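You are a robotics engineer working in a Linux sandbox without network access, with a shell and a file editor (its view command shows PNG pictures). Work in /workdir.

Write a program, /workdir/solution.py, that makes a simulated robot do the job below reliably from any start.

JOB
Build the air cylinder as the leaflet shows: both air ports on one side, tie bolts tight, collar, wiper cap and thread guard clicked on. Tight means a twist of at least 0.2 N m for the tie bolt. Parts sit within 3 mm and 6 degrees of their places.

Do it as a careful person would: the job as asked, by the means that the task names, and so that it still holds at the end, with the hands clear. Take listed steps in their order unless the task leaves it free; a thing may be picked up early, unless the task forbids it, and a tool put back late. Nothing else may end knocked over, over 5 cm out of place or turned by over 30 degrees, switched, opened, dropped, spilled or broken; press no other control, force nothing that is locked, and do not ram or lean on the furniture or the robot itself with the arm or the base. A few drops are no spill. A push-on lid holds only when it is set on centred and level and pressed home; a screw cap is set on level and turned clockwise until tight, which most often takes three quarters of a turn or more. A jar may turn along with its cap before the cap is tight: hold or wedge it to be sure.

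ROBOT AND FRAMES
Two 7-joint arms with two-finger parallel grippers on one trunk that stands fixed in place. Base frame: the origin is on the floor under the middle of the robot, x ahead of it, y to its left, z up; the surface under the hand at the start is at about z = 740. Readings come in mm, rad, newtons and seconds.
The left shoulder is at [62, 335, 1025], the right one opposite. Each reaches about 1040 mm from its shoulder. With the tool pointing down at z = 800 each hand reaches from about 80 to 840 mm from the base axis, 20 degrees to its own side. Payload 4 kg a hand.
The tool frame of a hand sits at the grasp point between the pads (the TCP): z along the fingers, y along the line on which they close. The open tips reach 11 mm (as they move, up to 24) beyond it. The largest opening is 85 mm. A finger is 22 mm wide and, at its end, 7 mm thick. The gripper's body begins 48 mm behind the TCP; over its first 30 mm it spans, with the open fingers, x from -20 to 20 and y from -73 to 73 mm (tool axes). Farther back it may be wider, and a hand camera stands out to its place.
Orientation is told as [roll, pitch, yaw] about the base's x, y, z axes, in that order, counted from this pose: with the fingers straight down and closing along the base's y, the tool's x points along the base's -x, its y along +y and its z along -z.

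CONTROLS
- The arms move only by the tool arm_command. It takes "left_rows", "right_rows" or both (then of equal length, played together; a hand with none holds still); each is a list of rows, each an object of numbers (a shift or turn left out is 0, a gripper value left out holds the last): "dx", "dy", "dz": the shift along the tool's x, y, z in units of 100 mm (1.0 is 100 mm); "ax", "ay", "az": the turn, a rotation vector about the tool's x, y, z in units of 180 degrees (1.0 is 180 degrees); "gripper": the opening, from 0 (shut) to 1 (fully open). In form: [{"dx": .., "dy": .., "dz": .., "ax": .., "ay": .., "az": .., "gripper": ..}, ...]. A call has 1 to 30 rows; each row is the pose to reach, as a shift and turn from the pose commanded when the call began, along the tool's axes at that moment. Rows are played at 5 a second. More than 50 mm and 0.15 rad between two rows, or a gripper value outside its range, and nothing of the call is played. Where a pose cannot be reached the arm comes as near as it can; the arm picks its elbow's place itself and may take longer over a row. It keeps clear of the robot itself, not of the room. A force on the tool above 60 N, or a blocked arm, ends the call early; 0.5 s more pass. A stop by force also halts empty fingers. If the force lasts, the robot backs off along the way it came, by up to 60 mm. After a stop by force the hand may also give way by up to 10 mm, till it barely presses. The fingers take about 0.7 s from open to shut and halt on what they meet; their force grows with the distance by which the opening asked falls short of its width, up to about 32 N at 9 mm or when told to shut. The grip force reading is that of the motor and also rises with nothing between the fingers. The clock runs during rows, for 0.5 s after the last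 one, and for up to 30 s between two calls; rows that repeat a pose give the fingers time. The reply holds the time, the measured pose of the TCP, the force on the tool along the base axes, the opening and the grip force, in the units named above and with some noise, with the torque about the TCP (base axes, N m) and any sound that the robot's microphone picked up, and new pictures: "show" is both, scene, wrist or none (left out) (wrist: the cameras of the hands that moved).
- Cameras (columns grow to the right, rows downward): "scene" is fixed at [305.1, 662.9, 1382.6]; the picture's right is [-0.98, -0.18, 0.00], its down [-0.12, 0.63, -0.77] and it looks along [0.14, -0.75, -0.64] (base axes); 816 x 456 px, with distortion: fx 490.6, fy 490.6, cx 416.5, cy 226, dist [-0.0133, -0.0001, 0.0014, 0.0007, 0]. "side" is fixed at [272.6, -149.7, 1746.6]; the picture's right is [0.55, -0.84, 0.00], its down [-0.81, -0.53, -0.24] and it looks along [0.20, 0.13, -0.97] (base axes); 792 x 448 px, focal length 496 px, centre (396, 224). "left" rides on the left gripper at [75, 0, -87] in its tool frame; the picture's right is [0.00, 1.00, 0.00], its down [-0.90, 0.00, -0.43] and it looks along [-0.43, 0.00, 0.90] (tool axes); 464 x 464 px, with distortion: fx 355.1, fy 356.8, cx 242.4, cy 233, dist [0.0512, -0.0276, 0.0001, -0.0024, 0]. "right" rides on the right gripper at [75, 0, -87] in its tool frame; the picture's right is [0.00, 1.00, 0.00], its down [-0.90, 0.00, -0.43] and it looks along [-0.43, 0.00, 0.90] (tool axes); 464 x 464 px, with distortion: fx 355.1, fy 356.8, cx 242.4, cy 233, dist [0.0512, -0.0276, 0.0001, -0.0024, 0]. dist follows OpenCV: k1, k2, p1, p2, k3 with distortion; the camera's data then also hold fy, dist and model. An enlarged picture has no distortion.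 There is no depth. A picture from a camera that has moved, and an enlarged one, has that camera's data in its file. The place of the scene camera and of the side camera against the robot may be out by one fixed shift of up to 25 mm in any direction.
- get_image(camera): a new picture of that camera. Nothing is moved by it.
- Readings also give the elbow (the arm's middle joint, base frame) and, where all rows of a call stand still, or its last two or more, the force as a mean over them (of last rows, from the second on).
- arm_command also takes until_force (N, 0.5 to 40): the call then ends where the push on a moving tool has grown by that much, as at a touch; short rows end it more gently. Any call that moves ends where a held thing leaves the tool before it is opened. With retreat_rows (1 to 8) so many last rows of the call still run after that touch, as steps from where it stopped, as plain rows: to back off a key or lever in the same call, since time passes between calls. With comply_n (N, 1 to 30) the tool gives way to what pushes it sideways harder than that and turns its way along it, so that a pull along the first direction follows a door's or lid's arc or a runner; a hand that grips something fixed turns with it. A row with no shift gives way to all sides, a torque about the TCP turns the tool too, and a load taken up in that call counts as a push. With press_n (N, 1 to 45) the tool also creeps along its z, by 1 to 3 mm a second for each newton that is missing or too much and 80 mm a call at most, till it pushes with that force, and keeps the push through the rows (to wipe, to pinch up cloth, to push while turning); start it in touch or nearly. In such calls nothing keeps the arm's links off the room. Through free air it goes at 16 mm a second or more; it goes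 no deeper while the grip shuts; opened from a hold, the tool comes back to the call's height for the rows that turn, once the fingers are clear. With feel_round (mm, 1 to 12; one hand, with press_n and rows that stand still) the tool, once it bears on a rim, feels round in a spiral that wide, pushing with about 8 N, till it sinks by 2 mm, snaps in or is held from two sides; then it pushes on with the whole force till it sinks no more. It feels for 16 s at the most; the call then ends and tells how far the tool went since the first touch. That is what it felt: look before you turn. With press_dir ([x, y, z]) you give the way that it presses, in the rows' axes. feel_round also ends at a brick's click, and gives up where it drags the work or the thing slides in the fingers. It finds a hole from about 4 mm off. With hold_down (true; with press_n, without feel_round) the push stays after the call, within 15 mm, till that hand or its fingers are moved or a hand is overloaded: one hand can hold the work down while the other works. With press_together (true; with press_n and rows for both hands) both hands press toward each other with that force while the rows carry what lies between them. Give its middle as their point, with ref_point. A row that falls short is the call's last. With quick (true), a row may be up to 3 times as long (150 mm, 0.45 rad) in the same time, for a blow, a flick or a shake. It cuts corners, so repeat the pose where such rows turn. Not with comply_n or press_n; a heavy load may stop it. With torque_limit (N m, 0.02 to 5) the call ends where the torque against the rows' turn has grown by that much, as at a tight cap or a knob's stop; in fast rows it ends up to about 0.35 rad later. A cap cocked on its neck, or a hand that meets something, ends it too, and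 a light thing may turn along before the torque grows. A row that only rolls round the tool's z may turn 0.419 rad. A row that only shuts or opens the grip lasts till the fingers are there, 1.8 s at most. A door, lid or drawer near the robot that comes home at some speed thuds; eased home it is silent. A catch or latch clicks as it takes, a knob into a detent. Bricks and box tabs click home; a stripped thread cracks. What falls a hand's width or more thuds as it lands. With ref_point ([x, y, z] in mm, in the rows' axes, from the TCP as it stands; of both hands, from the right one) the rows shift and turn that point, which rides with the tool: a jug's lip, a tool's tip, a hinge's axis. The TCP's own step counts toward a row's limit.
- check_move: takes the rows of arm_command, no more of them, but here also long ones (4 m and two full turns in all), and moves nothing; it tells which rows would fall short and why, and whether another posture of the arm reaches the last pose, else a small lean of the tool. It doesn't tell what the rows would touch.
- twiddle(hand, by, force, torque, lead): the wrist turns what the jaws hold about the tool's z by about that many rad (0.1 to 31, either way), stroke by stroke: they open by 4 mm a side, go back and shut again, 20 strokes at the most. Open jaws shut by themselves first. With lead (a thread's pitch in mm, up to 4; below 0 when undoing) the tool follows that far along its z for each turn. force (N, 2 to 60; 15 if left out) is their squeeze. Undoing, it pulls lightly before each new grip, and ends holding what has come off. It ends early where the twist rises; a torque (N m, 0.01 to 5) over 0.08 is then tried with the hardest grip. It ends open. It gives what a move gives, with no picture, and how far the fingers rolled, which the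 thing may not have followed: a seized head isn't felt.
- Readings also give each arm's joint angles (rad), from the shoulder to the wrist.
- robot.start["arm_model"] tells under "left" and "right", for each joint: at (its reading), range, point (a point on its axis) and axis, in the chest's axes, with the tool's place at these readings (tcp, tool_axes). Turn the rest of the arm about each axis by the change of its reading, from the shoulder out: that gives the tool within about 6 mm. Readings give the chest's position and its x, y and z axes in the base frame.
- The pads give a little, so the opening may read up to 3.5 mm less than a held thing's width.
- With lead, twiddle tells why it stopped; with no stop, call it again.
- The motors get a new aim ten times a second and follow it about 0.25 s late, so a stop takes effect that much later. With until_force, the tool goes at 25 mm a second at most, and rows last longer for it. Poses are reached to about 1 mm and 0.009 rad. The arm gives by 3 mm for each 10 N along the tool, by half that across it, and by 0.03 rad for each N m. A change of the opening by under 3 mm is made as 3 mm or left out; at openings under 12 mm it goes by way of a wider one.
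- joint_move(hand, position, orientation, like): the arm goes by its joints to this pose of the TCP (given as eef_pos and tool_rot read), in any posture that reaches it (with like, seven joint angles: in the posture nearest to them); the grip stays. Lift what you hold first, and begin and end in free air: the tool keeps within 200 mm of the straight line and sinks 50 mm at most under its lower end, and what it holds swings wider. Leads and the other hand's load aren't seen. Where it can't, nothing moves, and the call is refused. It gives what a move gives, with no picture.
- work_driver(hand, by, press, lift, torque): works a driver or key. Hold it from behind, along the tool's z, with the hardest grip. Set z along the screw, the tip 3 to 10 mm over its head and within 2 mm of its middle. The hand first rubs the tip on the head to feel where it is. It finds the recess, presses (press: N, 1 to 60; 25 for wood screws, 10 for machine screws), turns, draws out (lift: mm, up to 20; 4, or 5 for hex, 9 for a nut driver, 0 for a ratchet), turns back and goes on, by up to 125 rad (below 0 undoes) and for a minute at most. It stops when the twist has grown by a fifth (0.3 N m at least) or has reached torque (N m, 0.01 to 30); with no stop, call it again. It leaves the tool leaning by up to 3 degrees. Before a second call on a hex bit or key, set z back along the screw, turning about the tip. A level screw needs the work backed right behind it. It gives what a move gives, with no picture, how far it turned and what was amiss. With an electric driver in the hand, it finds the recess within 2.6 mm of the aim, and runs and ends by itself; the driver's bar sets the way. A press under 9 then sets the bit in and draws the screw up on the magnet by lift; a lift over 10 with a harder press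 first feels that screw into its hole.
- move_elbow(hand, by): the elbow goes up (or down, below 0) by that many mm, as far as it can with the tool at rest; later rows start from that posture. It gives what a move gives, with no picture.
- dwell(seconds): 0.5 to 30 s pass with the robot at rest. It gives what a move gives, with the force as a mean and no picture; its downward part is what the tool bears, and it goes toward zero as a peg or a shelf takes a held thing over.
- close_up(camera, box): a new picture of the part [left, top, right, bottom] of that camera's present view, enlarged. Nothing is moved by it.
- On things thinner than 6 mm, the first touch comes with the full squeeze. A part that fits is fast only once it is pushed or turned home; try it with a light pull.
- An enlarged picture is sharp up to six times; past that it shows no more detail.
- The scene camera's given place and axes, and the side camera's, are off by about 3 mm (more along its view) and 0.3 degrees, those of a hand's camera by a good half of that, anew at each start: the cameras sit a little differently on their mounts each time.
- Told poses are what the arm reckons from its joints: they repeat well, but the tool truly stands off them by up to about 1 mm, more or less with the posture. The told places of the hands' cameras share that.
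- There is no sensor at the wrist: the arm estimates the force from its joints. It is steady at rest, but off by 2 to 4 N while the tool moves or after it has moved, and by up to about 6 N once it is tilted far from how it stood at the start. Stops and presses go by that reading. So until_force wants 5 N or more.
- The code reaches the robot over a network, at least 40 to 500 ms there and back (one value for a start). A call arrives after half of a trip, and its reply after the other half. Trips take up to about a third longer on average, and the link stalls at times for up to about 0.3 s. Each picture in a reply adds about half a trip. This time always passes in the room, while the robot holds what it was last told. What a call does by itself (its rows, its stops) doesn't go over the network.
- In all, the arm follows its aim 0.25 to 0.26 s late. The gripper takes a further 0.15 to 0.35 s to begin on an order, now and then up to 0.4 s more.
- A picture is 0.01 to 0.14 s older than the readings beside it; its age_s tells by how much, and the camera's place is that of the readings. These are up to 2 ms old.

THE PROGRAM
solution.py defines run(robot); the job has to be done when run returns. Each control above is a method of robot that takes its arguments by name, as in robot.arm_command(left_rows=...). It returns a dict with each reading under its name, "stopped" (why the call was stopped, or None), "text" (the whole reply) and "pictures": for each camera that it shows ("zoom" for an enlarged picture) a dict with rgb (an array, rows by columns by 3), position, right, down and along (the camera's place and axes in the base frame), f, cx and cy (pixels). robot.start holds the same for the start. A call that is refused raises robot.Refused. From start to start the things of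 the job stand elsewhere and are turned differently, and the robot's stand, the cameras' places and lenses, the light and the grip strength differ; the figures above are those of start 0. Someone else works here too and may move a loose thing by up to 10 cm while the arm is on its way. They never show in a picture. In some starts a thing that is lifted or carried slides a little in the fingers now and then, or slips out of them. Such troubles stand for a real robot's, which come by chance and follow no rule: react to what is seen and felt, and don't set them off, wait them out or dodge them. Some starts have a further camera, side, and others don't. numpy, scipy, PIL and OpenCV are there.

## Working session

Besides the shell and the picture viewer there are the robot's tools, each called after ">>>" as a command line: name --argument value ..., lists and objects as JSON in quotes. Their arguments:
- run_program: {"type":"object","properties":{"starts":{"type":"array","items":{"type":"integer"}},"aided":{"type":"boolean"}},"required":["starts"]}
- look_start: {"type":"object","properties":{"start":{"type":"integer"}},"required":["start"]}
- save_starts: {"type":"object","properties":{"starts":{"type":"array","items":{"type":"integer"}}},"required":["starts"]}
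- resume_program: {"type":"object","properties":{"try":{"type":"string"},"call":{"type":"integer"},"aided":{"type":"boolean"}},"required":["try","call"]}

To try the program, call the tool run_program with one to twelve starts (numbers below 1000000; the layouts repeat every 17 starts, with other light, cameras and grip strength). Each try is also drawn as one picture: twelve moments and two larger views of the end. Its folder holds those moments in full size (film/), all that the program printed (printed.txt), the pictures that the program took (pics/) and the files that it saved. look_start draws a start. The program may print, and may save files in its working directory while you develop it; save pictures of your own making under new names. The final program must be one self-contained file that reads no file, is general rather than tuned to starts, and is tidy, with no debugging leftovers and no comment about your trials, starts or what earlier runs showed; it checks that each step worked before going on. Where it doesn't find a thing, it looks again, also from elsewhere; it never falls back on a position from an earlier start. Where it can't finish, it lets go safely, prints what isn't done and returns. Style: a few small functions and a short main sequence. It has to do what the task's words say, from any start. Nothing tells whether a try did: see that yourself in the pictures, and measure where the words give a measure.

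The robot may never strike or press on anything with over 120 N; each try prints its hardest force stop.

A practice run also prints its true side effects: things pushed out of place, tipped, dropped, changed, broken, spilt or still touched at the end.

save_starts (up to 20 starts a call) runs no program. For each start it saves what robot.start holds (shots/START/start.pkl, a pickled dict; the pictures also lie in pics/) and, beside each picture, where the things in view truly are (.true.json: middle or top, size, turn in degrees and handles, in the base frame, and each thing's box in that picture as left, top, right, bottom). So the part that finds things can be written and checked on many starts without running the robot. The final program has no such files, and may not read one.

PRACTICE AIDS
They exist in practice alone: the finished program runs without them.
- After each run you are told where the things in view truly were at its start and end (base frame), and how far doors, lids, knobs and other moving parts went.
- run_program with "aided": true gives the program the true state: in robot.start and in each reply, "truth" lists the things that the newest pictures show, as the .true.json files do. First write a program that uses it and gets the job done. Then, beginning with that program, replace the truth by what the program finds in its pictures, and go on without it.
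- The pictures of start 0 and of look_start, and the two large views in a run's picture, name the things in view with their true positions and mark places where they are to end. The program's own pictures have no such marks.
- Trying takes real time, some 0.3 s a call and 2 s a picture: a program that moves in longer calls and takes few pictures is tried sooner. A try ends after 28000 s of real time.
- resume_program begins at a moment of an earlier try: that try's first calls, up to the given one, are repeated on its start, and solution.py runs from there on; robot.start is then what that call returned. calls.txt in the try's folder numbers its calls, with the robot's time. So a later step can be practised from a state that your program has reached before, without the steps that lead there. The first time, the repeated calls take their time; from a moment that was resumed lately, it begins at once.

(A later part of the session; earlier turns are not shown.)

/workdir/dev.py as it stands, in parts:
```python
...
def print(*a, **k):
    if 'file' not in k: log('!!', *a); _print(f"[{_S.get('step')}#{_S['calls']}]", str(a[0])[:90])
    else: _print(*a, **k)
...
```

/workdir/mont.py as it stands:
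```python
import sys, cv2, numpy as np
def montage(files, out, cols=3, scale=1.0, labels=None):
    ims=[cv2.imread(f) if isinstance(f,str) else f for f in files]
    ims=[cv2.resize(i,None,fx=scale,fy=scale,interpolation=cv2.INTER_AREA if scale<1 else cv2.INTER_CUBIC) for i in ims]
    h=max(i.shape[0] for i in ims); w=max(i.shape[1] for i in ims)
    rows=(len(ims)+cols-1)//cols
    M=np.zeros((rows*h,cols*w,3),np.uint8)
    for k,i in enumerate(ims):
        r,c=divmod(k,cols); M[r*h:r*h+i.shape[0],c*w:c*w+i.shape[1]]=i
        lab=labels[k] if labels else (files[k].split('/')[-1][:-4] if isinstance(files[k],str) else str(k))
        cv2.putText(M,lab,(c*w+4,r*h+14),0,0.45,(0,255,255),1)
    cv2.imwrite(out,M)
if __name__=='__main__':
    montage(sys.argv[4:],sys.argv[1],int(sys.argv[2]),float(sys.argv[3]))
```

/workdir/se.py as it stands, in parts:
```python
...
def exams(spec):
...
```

```bash
cd /workdir && cat src/d_bench.py && cat t43.py
```

```text
# ---------------------------------------------------------------- the bench

MARGINS = (-2, 0, 2, 4, 8, 14, 24)
CROWDING = np.array([np.inf, 16, 8, 4, 2, 0.8, 0.3, 0])  # cost by the number of margins that are kept
RACK_TOP = np.array([(-25, -43, 42), (25, -43, 42), (25, -267, 42), (-25, -267, 42)], float)
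LEAFLET_FACE = np.array([(0, -210, 1), (0, 210, 1), (145, 210, 251), (145, -210, 251)], float)
RAILS = 13.7  # the barrel seal is laid out on two rails of this height
YELLOW = np.array([0.14, -0.7, 0])  # the tint of the tape, and of the table's wooden edge
# Distinct colours come first, so that the grey parts are looked for among fewer things.
PLAIN_FIRST = ('barrel seal', 'stepped seal', 'piston seal', 'piston seal', 'bumper ring', 'wiper cap', 'thread guard',
               'collar', 'magnet ring', 'guide bush', 'head', 'base', 'piston disc', 'guide ring', 'barrel', 'piston rod',
               *['tie bolt'] * 4)


class Relief:
    """Height maps of what stands on the bench, widened by each of the margins."""
    CORNER, CELL = np.array([0, -750]), 2.0

    def __init__(self, solids):
        top = np.full((750, 600), TABLE, np.float32)
        for solid in sorted(solids, key=lambda s: s[:, 2].max()):
            cells = np.rint((solid[:, :2] - self.CORNER) / self.CELL).astype(np.int32)
            cv2.fillConvexPoly(top, cv2.convexHull(cells), float(solid[:, 2].max()))
        discs = [cv2.getStructuringElement(cv2.MORPH_ELLIPSE, (abs(m) + 1,) * 2) for m in MARGINS]
        self.maps = [(cv2.erode if m < 0 else cv2.dilate)(top, disc) for m, disc in zip(MARGINS, discs)]

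    def cells(self, P):
        i, j = np.moveaxis(np.rint((P[..., :2] - self.CORNER) / self.CELL).astype(int), -1, 0)
        return j.clip(0, 749) * 600 + i.clip(0, 599)

    def room(self, P):
        """The level distance from each point to the nearest thing."""
        free = (self.maps[1] <= TABLE).astype(np.uint8)
        return self.CELL * cv2.distanceTransform(free, cv2.DIST_L2, 5).take(self.cells(P))

    def rises(self, P, slack=np.inf):
        """For each margin: how far each set of points has to go up to keep it. `slack` caps the margin below."""
        cells, z = self.cells(P), P[..., 2]
        return np.array([(top.take(cells) + np.minimum(m, slack) - z).max(-1) for m, top in zip(MARGINS, self.maps)])

    def crowding(self, P, slack=np.inf):
        return CROWDING[(self.rises(P, slack) <= 0.01).sum(0)]


class Bench:
    """What stands where: the furniture, the loose parts, and the cylinder as far as it is built."""

    def __init__(self):
        self.rack = self.leaflet = None
        self.loose, self.built = [], []

    @property
    def base(self):
        return self.built[0]

    def add(self, part):
        (self.built if part.name == 'base' else self.loose).append(part)

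    def remove(self, part):
        self.loose, self.built = ([p for p in parts if p is not part] for parts in (self.loose, self.built))

    def missing(self):
        known = [part.name for part in self.loose + self.built]
        return [name for name in SHAPES if known.count(name) < PLAIN_FIRST.count(name)]

    def on_rack(self, P):
        return self.rack[0] + np.asarray(P, float) @ self.rack[1].T

    def racked(self, views):
        """The bolts that stand in the rack."""
        slots = [Part('tie bolt', self.on_rack((0, -71 - 56 * k, 5.5)), self.rack[1]) for k in range(4)]
        return [bolt for score, bolt in (best_sight(views, slot, 5) for slot in slots) if score > 0.25]

    def leaflet_solids(self):
        at, Q = self.leaflet
        return [at + box((x - 2, 280 - 0.8 * x), (-212, 212), (0, 1.75 * x + 4)) @ Q.T for x in range(0, 150, 2)]

    def rack_solids(self):
        return [self.on_rack(box((-26, 26), ys, (0, top))) for ys, top in (((-267, -43), 42), ((-345, -267), 26))]

    def surroundings(self):
        """The stand of the barrel seal, the table's two open edges, the tape, the two walls, and the next work place."""
        return [self.on_rack(box(*spans)) for spans in (
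            ((-26, 26), (-43, 38), (0, RAILS - 1)),
            ((-340, 335), (-465, -436), (0, 0.1)), ((-500, -307), (-460, 900), (0, 0.1)), ((-320, 335), (359, 382), (0, 0)),
            ((-900, 500), (-800, -457), (0, 900)), ((335, 600), (-800, 900), (0, 900)),
            ((-320, 335), (460, 900), (0, 80)), ((80, 335), (460, 900), (0, 300)))]

    def things(self, without=()):
        return self.rack_solids() + [s for part in self.loose + self.built if part not in without for s in part.solids()]

    def solids(self, without=()):
        return self.leaflet_solids() + self.things(without)

    def relief(self, without=()):
        return Relief(self.solids(without) + self.surroundings() if self.rack else [])

    def beside(self, point):
        """The solids other than those that stand round this point."""
        return self.solids([part for part in self.loose + self.built if gap(part.at, point) < 10])

    def flush_with(self, goal):
        """The built parts that the fingers come down on by design when they set a part on the cylinder."""
        on_cylinder = self.built and gap(goal.at, self.base.at) < 45
        return [part for part in self.built if on_cylinder and part.name not in ('piston rod', 'tie bolt')]

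    def in_front_of(self, part, height):
        """What may cover a view from above onto the part at this height."""
        return [np.maximum(s, [-np.inf, -np.inf, height]) for s in self.things([part]) if s[:, 2].max() > height + 1]

    def area(self, near=np.zeros(3), reach=np.inf):
        """The x range and the y range of the work place, or of what lies within reach of a point."""
        low, high = self.on_rack([(-345, -465, 0), (335, 450, 0)])
        return tuple(zip(np.maximum(low, near - reach), np.minimum(high, near + reach)))[:2]

    def free_places(self):
        return self.on_rack(list(product(range(-280, 200, 12), range(-390, 340, 12), [0])))

    def exposure(self, P):
        """How deep these points lie in the strip along the table's open edges, from where a dropped part may go over."""
        return np.maximum([-180, -350] - ((P - self.rack[0]) @ self.rack[1])[..., :2], 0).sum(-1)

    def shift_cylinder(self, anchor, at, Q):
        """Takes the built parts along to where one of them has been seen."""
        spin, old = rz(heading(Q @ anchor.Q.T)), anchor.at.copy()
        for part in self.built:
            part.at, part.Q = np.append(at[:2], old[2]) + spin @ (part.at - old), spin @ part.Q

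    def anchor(self):
        """The square part that is on top of the cylinder, by which it is located."""
        return [part for part in self.built if part.shape.plate][-1]

    def summit(self):
        return max(s[:, 2].max() for part in self.built for s in part.solids())

    def find_fixtures(self, views):
        at, Q, score = locate(views, RACK_TOP, (650, -90, TABLE), 240)
        if score < 0.8:
            raise Trouble('the bolt rack is not in sight')
        self.rack = at, Q
        self.leaflet = locate(views, LEAFLET_FACE, self.on_rack((100, 165, 0)), 90)[:2]

    def find(self, views, name):
        found = [c for view in views * (name != 'tie bolt') for c in upright_candidates(view, name, TABLE, self.area())
                 if gap(c[1].at, self.rack[0]) > 35]
        if name == 'barrel seal':
            found += [c for view in views for c in upright_candidates(view, name, TABLE + RAILS, self.area())
                      if gap(c[1].at, self.rack[0]) < 25]
        score, part = max(found, key=lambda t: t[0], default=(0, None))
        return part if score > 0.4 else None

    def perches(self, area):
        """Points over an area at which the middle of a fallen part may be: just above the table or above other things."""
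        P = np.stack(np.meshgrid(*(np.arange(*span, 4) for span in (*area, (TABLE + 4, TABLE + 200)))), -1).reshape(-1, 3)
        relief = Relief(self.things())
        return P[P[:, 2] < relief.maps[-1].take(relief.cells(P)) + 28]

    def lookalikes(self, name):
        """The solids of the known things that could be taken for this part."""
        shape, parts = SHAPES[name], self.loose + self.built
        if shape.colour is METAL:
            return self.solids() + self.surroundings()[:4]
        return ([p.solids()[-1] for p in parts if p.shape.plate] + self.surroundings()[2:4] * int(hue_match(YELLOW, shape) > 0.35)
                + [s for p in parts if hue_match(np.array([*p.shape.colour, 0]), shape) > 0.35 for s in p.solids()])

    def hints(self, views, name):
        """The places at which a part that does not stand on the table is most likely to be."""
        views, found = [view.hide_only(self.lookalikes(name)) for view in views], []
        if name not in LONG:
            return blobs(views, name, self.perches(self.area()))
        for _, part in settled(views, long_guesses(views, name, self.area())):
            found += [part.middle] * all(gap(part.middle, other) > 50 for other in found)
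        return found[:3]

    def identify(self, views, name, near):
        """The pose in which close views of a place show a part best, and its score. Standing on the table is favoured."""
        views, area = [view.hide_only(self.lookalikes(name)) for view in views], self.area(near, 90)
        if name in LONG:
            guesses = long_guesses(views, name, self.area(near, 170))
        else:
            middle = blobs(views, name, self.perches(area))[0]
            guesses = short_guesses([view.hide_only(self.in_front_of(None, middle[2] + 6)) for view in views], name, middle)
        found = [c for c in settled(views, guesses) if np.vstack(c[1].solids())[:, 2].min() > TABLE - 9]
        for view in views * (name != 'tie bolt'):
            found += [(1.2 * agreement(views, part), part) for _, part in upright_candidates(view, name, TABLE, area, 1)]
        score, part = max(found, key=lambda t: t[0], default=(0, None))
        if part and part.shape.plate:
            face_port(views[0], part)
        elif part and part.shape.reversible and part.Q[2, 2] < 0:
            part.at, part.Q = part.reversed()
        return score, part

    def follow_cylinder(self, views):
        """Looks for the cylinder if it does not stand where it stood."""
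        anchor = self.anchor()
        if best_sight(views, anchor, 4)[0] < 0.3:
            found = [c for view in views for c in upright_candidates(view, anchor.name, anchor.at[2], self.area())]
            score, seen = max((c for c in found if gap(c[1].at, anchor.at) < 130), key=lambda t: t[0], default=(0, None))
            if score > 0.3:
                self.shift_cylinder(anchor, seen.at, seen.Q)

    def update(self, views, afresh):
        """Confirms the known parts, and looks for the others standing on the table."""
        def hide(solids):
            for view in views:
                view.hide(solids)

        if self.rack is None:
            self.find_fixtures(views)
        hide(self.leaflet_solids())
        if self.built:
            self.follow_cylinder(views)
        wanted = sorted(PLAIN_FIRST, key=self.missing().count)  # a lost part is easily taken for one that is not
        known, doubtful, self.loose = self.loose, [], self.racked(views)
        for part in [part for part in known if part.gauge is not KNOB and not (afresh and part.upright)]:
            score, moved = best_sight(views, part, 4)
            (self.loose if score > 0.4 else doubtful).append(moved if score > 0.4 else part)
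        for part in self.built + self.loose:
            if part.name in wanted:
                wanted.remove(part.name)
                hide(part.solids())
            else:
                self.remove(part)
        for name in wanted:
            if name != 'barrel seal':
                hide(self.rack_solids() + self.surroundings()[:1])
            part = self.find(views, name) or next((p for p in doubtful if p.name == name and p not in self.loose), None)
            if part:
                self.add(part)
                hide(part.solids())
# identify regression: t43.py [pattern] [metal]
import sys,glob,pickle,numpy as np
from se import exams,g
from multiprocessing import Pool
Part=g['Part']
def one(d):
    out=[]; seen=set()
    try: D=pickle.load(open(d+'/dev.pkl','rb'))
    except Exception: return out
    if not D.get('exams') or 'bench' not in D['exams'][0]: return out
    for r,e,vs,b in exams(d[5:].replace('start','')):
        metal=g['SHAPES'][e['name']].colour is g['METAL']
        if metal!=('metal' in sys.argv) or not vs: continue
        old=e['part'] and Part(e['name'],*e['part'])
        key=(e['name'],e['score']>0.33,*(np.round(old.middle/15) if old and e['score']>0.33 else []))
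        if key in seen and '207' not in r: continue
        seen.add(key)
        s,p=b.identify(vs,e['name'],e['near'])
        same=bool(p and old and np.linalg.norm(p.middle-old.middle)<3.5 and abs(p.Q[:,2]@old.Q[:,2])>0.97)
        out.append((r,e['call'],e['name'],e['score'],s,same,old and old.middle.round(),p and p.middle.round(),p and p.Q[:,2].round(2)))
    return out
if __name__=='__main__':
    R=[x for o in Pool(2).imap(one,sorted(glob.glob('runs/'+sys.argv[1]+'*'))) for x in o]
    for r in R:
        if (r[3]>0.33)!=(r[4]>0.33) or r[3]>0.33 and not r[5] or r[3]<0.22<r[4]: print(*r[:3],f'{r[3]:.2f} -> {r[4]:.2f}',*r[5:])
    print(len(R),sum(r[3]>0.33 for r in R),np.mean([r[4]-r[3] for r in R if r[3]>0.33]))
```

```bash
cd /workdir && cat src/g_moves.py
```

```text
# ---------------------------------------------------------------- moving and looking

class Cell:
    """The robot at its bench. One arm works at a time while the other one rests."""

    def __init__(self, robot):
        self.robot, self.bench = robot, Bench()
        self.arms = Arm(robot, 'left'), Arm(robot, 'right')
        self.faults = Trouble, robot.Refused, ValueError  # the last one from a fit that has nothing to go by
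        self.views = []      # those of the last survey
        self.witness = None  # the arm that last located the cylinder; the two arms reckon a little differently

    def change_over(self, arm):
        return 0.5 * (gap(arm.at, arm.rest) < 10)

    def park(self, but=None):
        for arm in self.arms[::-1]:
            if arm is not but and gap(arm.at, arm.rest) > 10:
                self.swing(arm, arm.rest, tool(np.pi), None if arm.load else OPEN)

    def travel(self, arm, at, R, opening=None):
        self.park(but=arm)
        self.swing(arm, at, R, opening)

    def swing(self, arm, at, R, opening):
        """Goes up, across by the joints on a path that is clear, and carefully down to a pose."""
        relief = self.bench.relief()
        points = np.vstack([cloud(OPEN, 0)[0][::3], *(arm.load.solids() if arm.load else [])])

        def route(at, R, floor, inward):
            way = way_up(arm, at, R, points, floor)
            top, tipped = way[-1]
            inside = top + inward * unit(([400, 0, 0] - top) * [1, 1, 0])
            return (way[-1:] if np.allclose(tipped, R) else way) + [(inside, tipped)] * (inward > 0)

        for floor, inward in ((CRUISE, 0), (CRUISE + 40, 0), (CRUISE + 40, 60), (CRUISE + 80, 90)):
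            for stop, tipped in route(*arm.aim, floor, inward):
                if np.linalg.norm(stop - arm.at) > 3:
                    arm.move(stop, tipped)
            *down, top = route(at, R, floor, inward)
            if relief.crowding(placed(points, *arm.poses(np.linspace(arm.joints, arm.posture(*top), 24)))).max() < 1:
                break
        arm.jump(*top, arm.posture(*top))
        for pose in down[::-1] + [(at, R)]:
            if arm.move(*pose, touch=12, opening=opening):
                raise arm.mishap('something is in the way of the hand')


def survey(cell, count):
    """Pictures the bench from above with both hands, and takes note of what stands where.

    Surveys in a row are made from different places, and every other one trusts nothing that was found before.
    """
    R, views, shift = tool(np.pi, -0.445), [], ((0, 0), (-50, 60), (20, -50))[count % 3]
    cell.park()
    for arm, places in zip(cell.arms, (((450, 180), (700, 180), (450, -80)), ((700, -100), (720, -360), (450, -350)))):
        for place in places:
            at = np.append(np.add(place, shift), 1190) - R @ CAMERA
            cell.travel(arm, at, arm.within_reach(at, R), OPEN)
            views.append(arm.picture())
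        arm.grey = np.median([view.grey for view in views[-3:]], 0)
    cell.views = views
    cell.bench.update(views, afresh=count % 2)


def examine(cell, name, near):
    """Looks at a place from three sides, and then more closely if the part is small.

    Returns how well the part is seen there, and the part in whatever pose it has, or None.
    """
    arms, best, part = cell.arms, 0, None
    for reach, distances in ((130, (300, 340, 380)), (35, (240, 280, 330, 380)))[:1 if name not in SMALL else 2]:
        views = []
        for _ in range(3):
            cost, arm, at, R = plan_look(cell, arms, near, SPINS, (0.1, 0.3, -0.1, -0.3), distances, views)
            if np.isfinite(cost):
                cell.travel(arm, at, R, OPEN)
                arms, views = [arm], views + [arm.zoom(near[None], reach)]
        score, seen = cell.bench.identify(views, name, near) if views else (0, None)
        if score < 0.22:
            break
        best, part, near = max(best, score), seen, seen.middle
    return best, part


def retrieve(cell, name):
    """Finds out where and how the loose parts of this name lie, after one may have been dropped or knocked over.

    A faint sighting only counts if no better one turns up.
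    """
    def note(score, part):
        if score > 0.33:
            bench.add(part)
        elif part:
            faint.append((score, part))

    bench, faint = cell.bench, []
    for part in [part for part in bench.loose if part.name == name and part.gauge is not KNOB]:
        bench.remove(part)
        score, seen = examine(cell, name, part.middle)
        note(score, (seen or part).like(part))
    sources = [arm.source[0].middle for arm in cell.arms if arm.source and arm.source[0].name == name]
    for near in bench.hints(cell.views, name) + sources if name in bench.missing() else []:
        if name in bench.missing():
            note(*examine(cell, name, near))
    for _, part in sorted(faint, key=lambda t: -t[0]):
        if name in bench.missing() and all(gap(p.middle, part.middle) > 10 for p in bench.loose if p.name == name):
            bench.add(part)


def look(cell, arm, part, reach, play):
    """A close look at a part: its pose, how well that fits, and the picture."""
    view = arm.zoom(part.showpiece(), reach + 4)
    view.hide(cell.bench.in_front_of(part, part.point([0, 0, part.shape.face[2]])[2]))
    view.hide(arm.held().solids() if arm.load else [])
    at, Q, score = view.fit(part.gauge, part.at, part.Q, reach, play)
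    return Part(part.name, at, Q), score, view


def locate_cylinder(cell, arm):
    """Measures where the cylinder stands, if the arm's camera has enough of it in sight."""
    anchor = cell.bench.anchor()
    seen, score, view = look(cell, arm, anchor, 6, (2, 2, 0.4, 0, 0, 0.03))
    if view.in_sight(anchor) > 0.2:
        if score < 0.3:
            raise Trouble('the cylinder does not stand where it stood')
        cell.bench.shift_cylinder(anchor, seen.at, seen.Q)
        cell.witness = arm


def view_cylinder(cell, arms, target, yaws=SPINS):
    """Brings the camera of one of the arms to bear on a point of the cylinder, locates it, and returns that arm."""
    _, arm, at, R = plan_look(cell, arms, target, yaws, (0.3, 0.15, 0.45, 0), (210, 250, 290, 330))
    cell.travel(arm, at, R, OPEN)
    locate_cylinder(cell, arm)
    return arm


def calibrate(cell, arm):
    """Finds how the arm's camera truly sits on its mount, by looking at one part from four sides."""
    def plan(part):
        return [plan_look(cell, [arm], part.point([0, 0, part.shape.face[2]]), SPINS[6 * k:6 * k + 5], (0, 0.2, -0.2, -0.4),
                          np.array([0, 30, -30, 70]) + (190, 260)[k % 2]) for k in range(4)]

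    def misses(x):
        spots = []
        for picture, spot in sightings:
            told, true = View(picture), View(picture, x[:6])
            spots.append(true.eye + true.axes @ told.axes.T @ (spot - told.eye) - x[6:])
        return np.r_[np.ravel(spots) / 0.2, x[:3] / 2, x[3:6] / 0.25, (x[8] - part.point(mark)[2]) / 0.5]

    names = 'base', 'head', 'piston disc', 'guide ring', 'magnet ring'
    parts = [p for p in cell.bench.built + cell.bench.loose if p.name in names]
    part = min(parts, key=lambda p: max(gap(p.at, arm.shoulder), 560) + 150 * (not p.shape.plate))
    mark, sightings, arm.correction = [0, 0, part.shape.face[2]], [], np.zeros(6)
    for cost, _, at, R in plan(part):
        if np.isfinite(cost):
            cell.travel(arm, at, R, OPEN)
            seen, score, view = look(cell, arm, part, 9, (3, 3, 3, 0.003, 0.003, 0.05))
            if score < 0.2:
                raise Trouble(f'the {part.name} is not where it was')
            sightings.append((view.told, seen.point(mark)))
    if len(sightings) < 3:
        raise Trouble(f'the {part.name} cannot be seen from enough sides')
    arm.correction = least_squares(misses, np.r_[np.zeros(6), sightings[0][1]]).x[:6]


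def measure_load(arm):
    """Measures how the held part sits in the fingers."""
    part = arm.held()
    soft = RECIPES[part.name].squeeze and not RECIPES[part.name].inside
    squash = arm.R @ np.diag([1, (arm.width / 2 + 0.4) / part.shape.radius if soft else 1, 1]) @ arm.R.T
    play = (1.5, 1, 1.5, 0, 0, 0) if part.gauge is KNOB else (1.5, 1, 1.5, 0.015, 0.05, 0.015)
    view = arm.zoom(part.showpiece(), 10)
    at, Q, score = view.fit(part.gauge, part.at, squash @ part.Q, 5, play, 4.5, arm.R)
    if score < 0.35:
        at, Q, score = view.fit(part.gauge, part.at, squash @ part.Q, 7, play, 13.5, arm.R)
    if not credible(view, Part(part.name, at, Q), score) and (RECIPES[part.name].squeeze or score < 0.25):
        raise Trouble(f'the {part.name} is not seen in the fingers')
    arm.carry(Part(part.name, at, Rotation.from_matrix(np.linalg.solve(squash, Q)).as_matrix()))
    if part.gauge is KNOB:
        measure_tip(arm)


def find_tip(view, bolt):
    """The held bolt swung about its knob to where the view shows its tip, and the score."""
    knob = bolt.point([0, 0, GRIP_ON_KNOB])

    def swung(end):
        Q = turn(np.cross(bolt.Q[:, 2], unit(knob - end))) @ bolt.Q
        return knob - GRIP_ON_KNOB * Q[:, 2], Q

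    at, Q = swung(view.search(bolt.shape, bolt.at, bolt.Q, 20, pivot=GRIP_ON_KNOB)[0])
    found = []
    for offset in (0, 16, -16):  # one end of the thread is easily taken for the other
        sight = at + offset * Q[:, 2] - view.eye
        guess = view.eye + sight * ((at - view.eye) @ Q[:, 2]) / (sight @ Q[:, 2])
        end, score = view.search(THREAD, *swung(guess), 7, GRIP_ON_KNOB)
        seen = Part(bolt.name, *swung(end))
        goes_on = view.search(STUB, seen.point([0, 0, -16]), seen.Q, 0)[1]
        found.append((score - max(goes_on, 0) / 2, seen))
    return max(found, key=lambda t: t[0])


def measure_tip(arm):
    """Measures where a held bolt points to. Its tip is seen against three backgrounds, lest their edges mislead."""
    (home, R), layers = arm.aim, []
    for shift in sorted((45, -45, 80, -80), key=lambda y: arm.strain(home + y * R[:, 1], R) + abs(y) / 50)[:2] + [0]:
        arm.move(home + shift * R[:, 1])
        view = arm.zoom(arm.held().point([(0, 0, -10), (0, 0, 20)]), 22)
        layers.append(view.rgb)
    view.layers = layers
    score, bolt = find_tip(view, arm.held())
    if score < 0.2:
        raise Trouble('the tip of the bolt is not seen')
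    arm.carry(bolt)


def lift_off(cell, arm, height):
    """Lifts the held part by a height, and takes it in from the table's edges meanwhile, as far as the way is clear."""
    (start, R), part, bench, shift = arm.aim, arm.held(), cell.bench, height * UP
    if bench.exposure(part.middle) > 0 and not bench.flush_with(part):
        hand, relief = cloud(arm.release, RECIPES[part.name].width), bench.relief()
        shifts = np.array(list(product(range(0, 140, 20), (0, 20, -20, 40, -40, 60, -60), [height])))
        ways = placed(np.vstack([hand[0], *arm.load.solids()]), np.linspace(start, start + shifts, 16, axis=1), R)
        costs = effort(arm, relief, start + shifts, np.array([R] * len(shifts)), hand, 0, arm.load)
        costs += bench.exposure(part.middle + shifts) / 25 + gap(shifts, 0) / 100
        costs[1:][relief.crowding(ways[1:]).max(1) > 1] = np.inf
        shift = shifts[costs.argmin()]
    arm.move(start + shift, step=15)


def pick(cell, part, plan):
    """Looks at a part once more from close by, grips it and lifts it."""
    arm, recipe, lift = plan.arm, plan.recipe, clearing(part) * UP
    at, R = tool_pose(plan.grasp, part)
    arm.release = spread(part.name, recipe)
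    cell.travel(arm, at + lift, R, arm.release)
    seen, score, view = look(cell, arm, part, 8 if part.upright else 4, (2, 2, 0.2, 0, 0, 0.05 * bool(part.shape.plate)))
    if not credible(view, seen, score) or part.name in SMALL and part.upright and score < 0.33:
        raise Trouble(f'the {part.name} is not where it was')
    part.at, part.Q = seen.at, seen.Q
    at, R = tool_pose(plan.grasp, part)
    into_bore = recipe.inside or recipe.wall
    outward = part.Q[:, 2] * np.sign(part.Q[2, 2]) if into_bore else UP
    arm.move(at + lift - 10 * UP, R)
    for depth in ([-14] if outward[2] < 0.99 else []) + [4 if recipe.inside else 0]:
        if arm.move(at - depth * outward, step=4, touch=6) and (arm.at - at) @ outward > 2.5:
            raise arm.mishap(f'the fingers do not get down round the {part.name}')
    arm.grip(recipe.squeeze)
    if abs(arm.width - max(recipe.width, recipe.squeeze)) > 2.5 + 0.06 * recipe.width:
        arm.grip(arm.release)
        raise arm.mishap(f'the fingers missed the {part.name}')
    cell.bench.remove(part)
    arm.carry(part)
    arm.hold, arm.source = min(arm.width, recipe.width), (part, arm.at, arm.R)
    arm.move(at + 20 * UP, step=5)
    lift_off(cell, arm, clearing(part) - 20)


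def lower(arm, height, slop):
    """Lowers the held part to a height, feeling for the hole if it meets a rim. Tells whether it got near enough."""
    for feel in (False,) if arm.load.name == 'tie bolt' else (False, False, True):
        if feel:
            arm.press(8, feel_round=4)
        arm.move(arm.aim[0] - max(arm.held().at[2] - height, 0) * UP, step=3, touch=6)
        if arm.held().at[2] < height + slop:
            return True
    return False


def put(cell, plan, goal, entry):
    """Lowers the held part from the height `entry` to the pose that `goal()` gives, and lets go of it."""
    arm, recipe, name = plan.arm, plan.recipe, plan.arm.load.name

    def pose(height):
        return tool_pose(arm.load, goal().raised(height - goal().at[2]), plan.spin)

    on_cylinder = cell.bench.flush_with(goal())
    cell.travel(arm, *pose(entry + 12))
    for _ in range(3):
        if on_cylinder or goal().upright and name in LONG:
            measure_load(arm)
        if on_cylinder:
            locate_cylinder(cell, arm)
        aim = goal().at[2] + recipe.aim + plan.rise
        arm.move(*pose(max(entry, aim) + 5), step=15)
        if lower(arm, aim, recipe.slop + plan.rise / 2):
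            break
        arm.rise(entry + 12 - arm.held().at[2])
    else:
        raise Trouble(f'the {name} does not go in')
    if recipe.clicks and not recipe.free:
        arm.press(CLICK)
    arm.let_go()


def set_aside(cell, part, plan, goal):
    """Carries a part to another place on the table."""
    pick(cell, part, plan)
    put(cell, replace(plan, recipe=replace(plan.recipe, aim=-3, slop=8 if goal.upright else 20)), lambda: goal, goal.at[2])
    cell.bench.add(goal if goal.upright else (examine(cell, goal.name, goal.middle)[1] or goal).like(goal))


def put_back(cell):
    """Returns whatever is held to where it was taken from, as it was gripped or else as it has been seen since."""
    for arm in cell.arms:
        if arm.load:
            part, *gripped = arm.source
            for at, R in (gripped, tool_pose(arm.load, part)):
                cell.travel(arm, at + clearing(part) * UP, R)
                if lower(arm, part.at[2] - 3, 12):
                    break
            cell.bench.add(part)
            arm.let_go()


def set_down(cell):
    """Lowers whatever is still held onto what is below it."""
    for arm in cell.arms:
        if arm.load:
            arm.move(arm.at - (arm.held().at[2] - TABLE) * UP, step=5, touch=6)
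            arm.let_go()
```

```bash
cd /workdir && cat src/h_job.py
```

```text
# ---------------------------------------------------------------- the job

# The steps of the leaflet: each part, and where it sits above the underside of the base.
STACK = (('barrel seal', 34), ('bumper ring', 40), ('piston rod', 24.5), ('piston seal', 53.7), ('guide ring', 63),
         ('magnet ring', 73), ('piston seal', 81), ('piston disc', 89.7), ('collar', 98), ('barrel', 38),
         ('stepped seal', 128), ('head', 131))
TOP = (('guide bush', 152), ('wiper cap', 169), ('thread guard', 185))
CROSSWISE = (0, 2, 1, 3)  # the corners of the head, in the order in which their bolts are worked on
BOLT_START = 30           # the height of a bolt's tip where its thread takes
RUN_DOWN = 33.5           # how far a bolt turns until it is about to bear on the head
TIGHT = 0.32              # N m
ATTEMPTS = 10


def seat(bench, name, height, corner=None):
    """The pose that a part is to have on the cylinder."""
    anchor = bench.anchor()
    place = np.zeros(3) if corner is None else rz(corner * np.pi / 2) @ HOLE
    return Part(name, np.append(anchor.point(place)[:2], bench.base.at[2] + height), anchor.Q)


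def seated(part, goal, tolerance=1):
    twist = abs(heading(part.Q @ goal.Q.T)) if part.shape.plate else 0
    return max(abs(part.at[2] - goal.at[2]) / 3, gap(part.at, goal.at) / 5, tilt(part.Q) / 0.08, twist / 0.022) < tolerance


def over_seat(view, home):
    """The pose at or above its seat in which the view shows a part best, and the score.

    A short part may hang askew, and a wide ring may also have slid off the axis and dipped into what is below.
    """
    def settle(guesses, reach):
        part = max((judge(view, guess, reach) for guess in guesses), key=lambda t: t[0])[1]
        at, Q, _ = view.fit(part.gauge, part.at, part.Q, 1, (0.4, 0.4, 2, 0.03, 0.03, 0.03))
        sunk = home.at[2] - at[2] + part.shape.radius * tilt(Q)
        score, part = judge(view, Part(home.name, at, Q), 0)
        return score * (sunk < 2.5 + slack or tilt(Q) < 0.08), part

    slack = 12 if RECIPES[home.name].inside else 0
    found = [settle([home.raised(h) for h in np.arange(-9, 48, 1.5)], 0.7)]
    if found[0][0] < (0.4 if slack else 0.25) and home.shape.height < 20:
        askew = product(range(-6, 10, 3) if slack else range(0, 44, 3), range(0, slack + 1, 4), SPINS[::3], (0.15, 0.3))
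        found.append(settle([Part(home.name, home.at + rz(a) @ [-off, 0, h + slope * home.shape.radius], rz(a) @ ry(slope))
                             for h, off, a, slope in askew], 2.5))
    return max(found, key=lambda t: t[0])


def mistaken(view, part, score, below):
    """Whether what is taken for a ring of the piston is rather the one below, which that ring would cover."""
    covers = RECIPES[part.name].free and abs(part.shape.radius - below.shape.radius) < 2
    return covers and part.at[2] < below.at[2] + below.shape.face[2] + 7 and judge(view, below, 1.5)[0] > score


def inspect(cell, goal):
    """Looks for a part on the cylinder, from a second side unless it is seen in the pose that `goal()` gives."""
    face, yaws, found = goal().shape.face[2] * UP, SPINS, [(0.3 if goal().gauge is KNOB else 0.18, None)]
    for _ in range(2):
        arm = view_cylinder(cell, cell.arms, goal().at + face + 10 * UP, yaws)
        home = goal()
        view = arm.zoom(np.vstack([home.showpiece(), home.raised(45).showpiece()]), 6)
        score, part = over_seat(view.hide(cell.bench.in_front_of(None, (home.at + face)[2] + 2)), home)
        score *= not mistaken(view, part, score, cell.bench.built[-1])
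        found.append((score * (1.3 if seated(part, home) else 1), part))
        if score > found[0][0] and seated(part, home):
            break
        yaws = yaws[np.cos(yaws - heading(arm.R @ DOWN)) < 0.4]
    return max(found, key=lambda t: t[0])[1]


def trace(cell, goal):
    """Looks for a part on the cylinder, and all the way up the rod if it is one that may jam there."""
    snug = 0 < goal().shape.profile[:, 0].min() < 9
    for lift in np.arange(0, cell.bench.summit() - goal().at[2], 50) if snug else [0]:
        part = inspect(cell, lambda: goal().raised(lift))
        if part:
            return part
    return None


def gather(arm, tips):
    """Closes the fingers round the barrel seal, with their tips kept at one point, which pushes it onto the axis."""
    start, R = arm.aim
    arm.move(tips - tip(OPEN) * R[:, 2], step=3, touch=6)
    for opening in range(OPEN - 4, 52, -4):
        arm.move(tips - tip(opening) * R[:, 2], opening=opening)
    arm.grip(70)
    arm.move(start, step=8)


def press_home(cell, part, home, force):
    """Pushes a part down with the tips of the fingers, which straddle the rod; one of them meets its high side."""
    opening, top = 2 * part.shape.face[0] + 2.3, part.shape.height
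    above, wide = part.at[2] - home.at[2] + 20, OPEN if part.name == 'barrel seal' else opening + 11
    hand, spins = cloud(wide, opening), np.array([rz(a) for a in SPINS])
    relief, options = cell.bench.relief(cell.bench.flush_with(part)), []
    for arm, lean in product(cell.arms, (0, 0.3, -0.3, 0.56, -0.56, 0.7, -0.7)):
        R = spins @ tool(0, lean)
        at = home.at + top * UP - R @ [11 * np.sign(lean), 0, tip(opening)]
        costs = effort(arm, relief, at, R, hand, above) + cell.change_over(arm) + 40 * abs(spins[..., 0] @ part.Q[:, 2])
        options.append((costs.min(), arm, at[costs.argmin()], R[costs.argmin()]))
    cost, arm, at, R = min(options, key=lambda t: t[0])
    if np.isfinite(cost):
        cell.travel(arm, at + above * UP, R, wide)
        if part.name == 'barrel seal':
            gather(arm, at + tip(opening) * R[:, 2] - (top - 1.5) * UP)
        arm.grip(opening)
        arm.move(at - 3 * UP, step=3, touch=6)
        arm.press(force)
        arm.rise(15)
        arm.grip(opening + 11)


def best_plan(cell, parts, goal, entry):
    """The plan for that one of the parts which is best brought to the goal, and the part. A fallen one comes first."""
    options = [(plan_carry(cell, part, goal, entry, RECIPES[part.name]), part) for part in parts]
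    return min(options, key=lambda t: t[0].cost + 12 * t[1].upright)


def fetch(cell, goal, astray=None):
    """Carries a loose part to the cylinder; by way of the table if it has fallen over, or if one arm can't.

    `astray` is a part that sits badly on the cylinder, and is to be set on anew.
    """
    bench, name, entry = cell.bench, goal().name, cell.bench.summit()
    if not astray and name in bench.missing():
        raise Trouble(f'a {name} is not found')
    seen = astray and astray.shape.colour is not METAL and examine(cell, name, astray.middle)[1]
    if seen and np.linalg.norm(seen.middle - astray.middle) < 12:
        astray = seen
    for detours_left in (3, 2, 1, 0):
        plan, part = best_plan(cell, [astray] if astray else [p for p in bench.loose if p.name == name], goal(), entry)
        bar = plan.cost + 8 if not part.upright and name != 'tie bolt' else plan.cost - 6
        if astray and plan.cost < 8 or bar < 2 or not detours_left:
            break
        detour, spot = plan_aside(cell, part)
        if detour.cost + 12 * (not spot or not spot.upright) >= bar:
            break
        set_aside(cell, part, detour, spot)
        astray = None
    if plan.arm is None:
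        if part.shape.reversible and tilt(part.Q) > 1.3:
            part.at, part.Q = part.reversed()
        raise Trouble(f'no arm can bring the {name} to the cylinder')
    if cell.witness is not plan.arm:
        view_cylinder(cell, [plan.arm], bench.anchor().point([0, 0, 40]))
    pick(cell, part, plan)
    put(cell, plan, goal, entry)


def reject(cell, part):
    """Takes a part off that sits in its place but does not click, and notes that it is upside down."""
    plan, spot = plan_aside(cell, part)
    if plan.arm is None:
        raise Trouble(f'no arm can take the {part.name} off')
    set_aside(cell, part, plan, spot)
    spot.at, spot.Q = spot.reversed()


def mount(cell, attempt, name, height, corner=None):
    """Sets one part in its place and checks that it sits there."""
    def goal():
        return seat(cell.bench, name, height, corner)

    def clicked():
        return RECIPES[name].clicks and any('snap' in arm.sounds for arm in cell.arms)

    def home(part, tolerance=1):
        return seated(part, goal(), tolerance) and (clicked() or not RECIPES[name].clicks)

    part = trace(cell, goal) if attempt else None
    if not clicked() and (part is None or attempt % 2 == 0 and not home(part)):
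        if attempt and part is None:
            retrieve(cell, name)
        if part and part.shape.reversible and seated(part, goal()):
            reject(cell, part)
            part = None
        fetch(cell, goal, part)
        part = inspect(cell, goal)
    if part and name != 'tie bolt' and not home(part, 0.55 if RECIPES[name].inside else 1):
        press_home(cell, part, goal(), min(CLICK + 3 * attempt, 40))
        part = inspect(cell, goal)
    if part is None:
        raise Trouble(f'the {name} is not seen on the cylinder')
    if not home(part):
        raise Trouble(f'the {name} is not home')
    cell.bench.built.append(Part(name, goal().at, rz(heading(part.Q))))
    for arm in cell.arms:
        arm.sounds = ''


def screw(cell, bolt, angle):
    """Turns a bolt clockwise by `angle`, or until it is tight. Returns how far it went and whether it is tight."""
    grasp, spins = upright_grasp('tie bolt', 0, 151, 24.8), np.array([rz(a) for a in SPINS])
    at, R = tool_pose(grasp, bolt, spins)
    relief = cell.bench.relief([bolt] + cell.bench.flush_with(bolt))
    costs = np.array([effort(arm, relief, at, R, cloud(38, 24.6), 30) + cell.change_over(arm)
                      + arm.strain(at, rz(1.3) @ R) + arm.strain(at, rz(-1.3) @ R) for arm in cell.arms])
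    i, k = np.unravel_index(costs.argmin(), costs.shape)
    arm = cell.arms[i]
    cell.travel(arm, at[k] + 30 * UP, R[k], 38)
    locate_cylinder(cell, arm)
    knob = tool_pose(grasp, bolt)[0]
    if arm.move(knob, step=4, touch=6) and arm.at[2] > knob[2] + 2.5:
        raise arm.mishap('the fingers do not get down round the knob')
    turned, stopped = 0, ''
    while angle - turned > 0.2 and not stopped:
        reply = cell.robot.twiddle(hand=arm.hand, by=float(min(angle - turned, 31)), force=25, torque=TIGHT, lead=1)
        turned, stopped = turned + reply['fingers rolled'], arm.read(reply)
        bolt.at = bolt.at - reply['fingers rolled'] / (2 * np.pi) * UP
    arm.rise(25)
    return turned, 'torque' in stopped


def tighten(cell, attempt):
    """Runs the bolts down, then goes round them crosswise until none of them gives any more."""
    bolts = [part for part in cell.bench.built if part.name == 'tie bolt']
    for bolt in bolts:
        left = RUN_DOWN - (cell.bench.base.at[2] + BOLT_START - bolt.at[2]) * 2 * np.pi
        if left > 1:
            screw(cell, bolt, left)
    for _ in range(8):
        results = [screw(cell, bolt, 2.5) for bolt in bolts]
        if all(tight and turned < 1 for turned, tight in results):
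            return
    raise Trouble('the bolts do not get tight')


def get_ready(cell, attempt):
    """Finds the parts, calibrates the cameras, and brings the base within reach of both arms if it is far off."""
    for arm in cell.arms:
        arm.read(cell.robot.move_elbow(hand=arm.hand, by=100))
    survey(cell, attempt)
    for name in cell.bench.missing() * bool(cell.bench.built):
        retrieve(cell, name)
    if cell.bench.missing():
        raise Trouble('not found: ' + ', '.join(cell.bench.missing()))
    for arm in cell.arms[::-1]:
        if not arm.correction.any():
            calibrate(cell, arm)
    base = cell.bench.base
    if remoteness(cell, base.at) > 80:
        plan, spot = plan_aside(cell, base)
        if plan.arm and remoteness(cell, spot.at) < remoteness(cell, base.at) - 50:
            set_aside(cell, base, plan, spot)


def persist(cell, task, *args):
    """Carries out a task. After a trouble it empties the hand, looks the bench over, and tries again."""
    for attempt in range(ATTEMPTS):
        try:
            put_back(cell)
            if attempt and task is not get_ready:
                survey(cell, attempt - 1)
            return task(cell, attempt, *args)
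        except cell.faults as fault:
            print(f'Trouble: {fault}')
    raise Trouble('it went wrong too often')


def leave(cell):
    """Lets go of whatever is held, and takes the hands clear."""
    for step in (put_back, set_down, Cell.park):
        try:
            step(cell)
        except cell.faults as fault:
            print(f'Trouble: {fault}')


def run(robot):
    cell = Cell(robot)
    steps = [('find the parts', get_ready)]
    steps += [(f'mount the {name}', mount, name, height) for name, height in STACK]
    steps += [(f'set in tie bolt {k + 1}', mount, 'tie bolt', BOLT_START, corner) for k, corner in enumerate(CROSSWISE)]
    steps += [('tighten the tie bolts', tighten)]
    steps += [(f'mount the {name}', mount, name, height) for name, height in TOP]
    try:
        while steps:
            persist(cell, *steps[0][1:])
            steps.pop(0)
        print('The cylinder is assembled.')
    except Trouble:
        print('Not done: ' + '; '.join(step[0] for step in steps))
    finally:
        leave(cell)
```

```bash
cd /workdir && cat se.py | head -40; cat t46.py; cat build.py; cat endm.py; nproc
```

```text
# show exams: se.py run_start:call ...
import sys,ol,pickle,cv2,numpy as np,glob
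from mont import montage
g=ol.src()
def exams(spec):
    a=spec.split(':'); d=glob.glob('runs/'+a[0].replace('_','_*')+'*')[0]
    for e in pickle.load(open(d+'/dev.pkl','rb'))['exams'] or []:
        if len(a)==1 or int(a[1])<=e['call']<=int(a[-1]):
            vs=[]
            for told,eye,axes,grey,hand in e['views']:
                v=g['View'](told); v.eye,v.axes,v.grey=eye,axes,grey; v.hand=np.unpackbits(hand)[:v.hidden.size].reshape(v.hidden.shape).copy(); v.hidden=v.hand.copy(); vs.append(v)
            b=g['Bench'](); b.rack,b.leaflet=e['bench'][:2]; b.loose,b.built=[[g['Part'](*t) for t in L] for L in e['bench'][2:]]
            yield a[0],e,vs,b
if __name__=='__main__':
    ims,labs=[],[]
    for spec in sys.argv[1:]:
        for r,e,vs,b in exams(spec):
            for v in vs:
                im=ol.draw(v,[(g['SHAPES'][e['name']],*e['part'],(0,255,0))] if e['part'] else [],1.0)
                if e['part']:
                    u=v.project(g['Part'](e['name'],*e['part']).middle).astype(int); h=int(v.focal[0]/v.depth(e['part'][0])*max(60,g['SHAPES'][e['name']].height*.7)); u=np.clip(u,h,len(im)-h)
                    if 2*h<len(im): im=cv2.resize(im[u[1]-h:u[1]+h,u[0]-h:u[0]+h],im.shape[:2])
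                ims.append(im); labs.append(f"{r} #{e['call']} {e['name']} {e['score']:.2f}")
    n=len(ims); montage(ims,'m1.png',3 if n<=6 else 6,0.75 if n<=6 else 0.55,labs); print(n)
from se import *
import time
ims=[];labs=[]
for spec in sys.argv[1:]:
  for r,e,vs,b in list(exams(spec))[:2]:
    t=time.time(); s,p=b.identify(vs,e['name'],e['near']); print(r,e['call'],e['name'],round(e['score'],2),'->',round(s,2),p.middle,p.Q[:,2],p.Q[:,0],f'{time.time()-t:.0f}s',flush=True)
    for v in vs:
        im=ol.draw(v,[(p.shape,p.at,p.Q,(0,255,0))],2.0); u=(v.project(p.middle)*2).astype(int); h=int(2*v.focal[0]/v.depth(p.at)*65); u=np.clip(u,h,len(im)-h)
        ims.append(cv2.resize(im[u[1]-h:u[1]+h,u[0]-h:u[0]+h],(500,500))); labs.append(f'{r} {s:.2f}')
montage(ims,'m1.png',3,1.0,labs)
# usage: build.py [final] [skip] [last=N] [resume=runs/dir:step]
import sys,glob,pickle
a=dict((x.split('=')+[1])[:2] for x in sys.argv[1:])
s=''.join(open(f).read() for f in sorted(glob.glob('/workdir/src/*.py')))
if 'final' not in a:
    res=None
    if 'resume' in a:
        d,k=a['resume'].split(':'); res=pickle.load(open(d+'/dev.pkl','rb'))['states'][int(k)]; print('resume at call',res['call'])
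    s+=f"\n\nSKIP={'skip' in a}; LAST={a.get('last',99)}; RESUME={res!r}\n"+open('/workdir/dev.py').read()
    if 'extra' in a: s+=open(a['extra']).read()
compile(s,'solution.py','exec'); open('/workdir/solution.py','w').write(s); print(len(s.split('\n')),'lines')
import sys,glob,cv2,numpy as np
b=sys.argv[1]
ims=[]
for d in sorted(glob.glob(f'runs/{b}_start*')):
    z=sorted(glob.glob(d+'/pics/*zoom.png'),key=lambda p:int(p.split('/')[-1].split('_')[0]))[-1]
    im=cv2.imread(z); h,w=im.shape[:2]; s=380/max(h,w)
    im=cv2.resize(im,(int(w*s),int(h*s)),interpolation=cv2.INTER_AREA)
    c=np.zeros((380,380,3),np.uint8); c[:im.shape[0],:im.shape[1]]=im
    cv2.putText(c,d.split('start')[1],(5,20),0,0.7,(0,0,255),2)
    ims.append(c)
while len(ims)%4: ims.append(np.zeros_like(ims[0]))
cv2.imwrite('m1.png',np.vstack([np.hstack(ims[i:i+4]) for i in range(0,len(ims),4)]))
2
```

```bash
cd /workdir && time python3 t46.py 063_203:455:465
```

```text
063_203 461 piston rod 0.43 -> 0.16 [467.84 246.33 759.38] [ 0.03  0.99 -0.13] [ 0.22 -0.13 -0.97] 5s
real	0m6.381s
user	0m8.336s
sys	0m0.529s
```

View /workdir/m1.png

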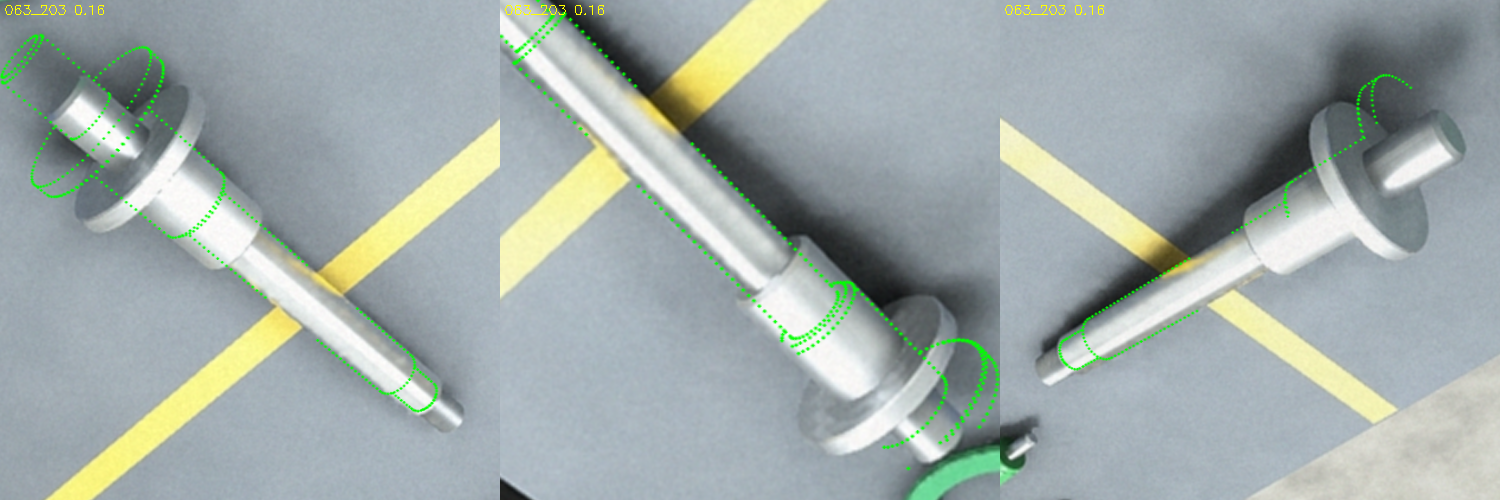

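```bash
cd /workdir && cp m1.png m2.png && python3 se.py 063_203:455:465 && python3 - <<'E'
from se import *
for r,e,vs,b in exams('063_203:455:465'):
    print(e['call'],e['score'],e['near'],e['part'][0],e['part'][1][:,2], b.rack[0], b.rack[1][:,0])
E
```

```text
3
461 0.43329412959976377 [472.  257.5 764. ] [466.24 174.78 767.69] [ 0.02  0.99 -0.13] [668.  -88.5 740. ] [1. 0. 0.]
```

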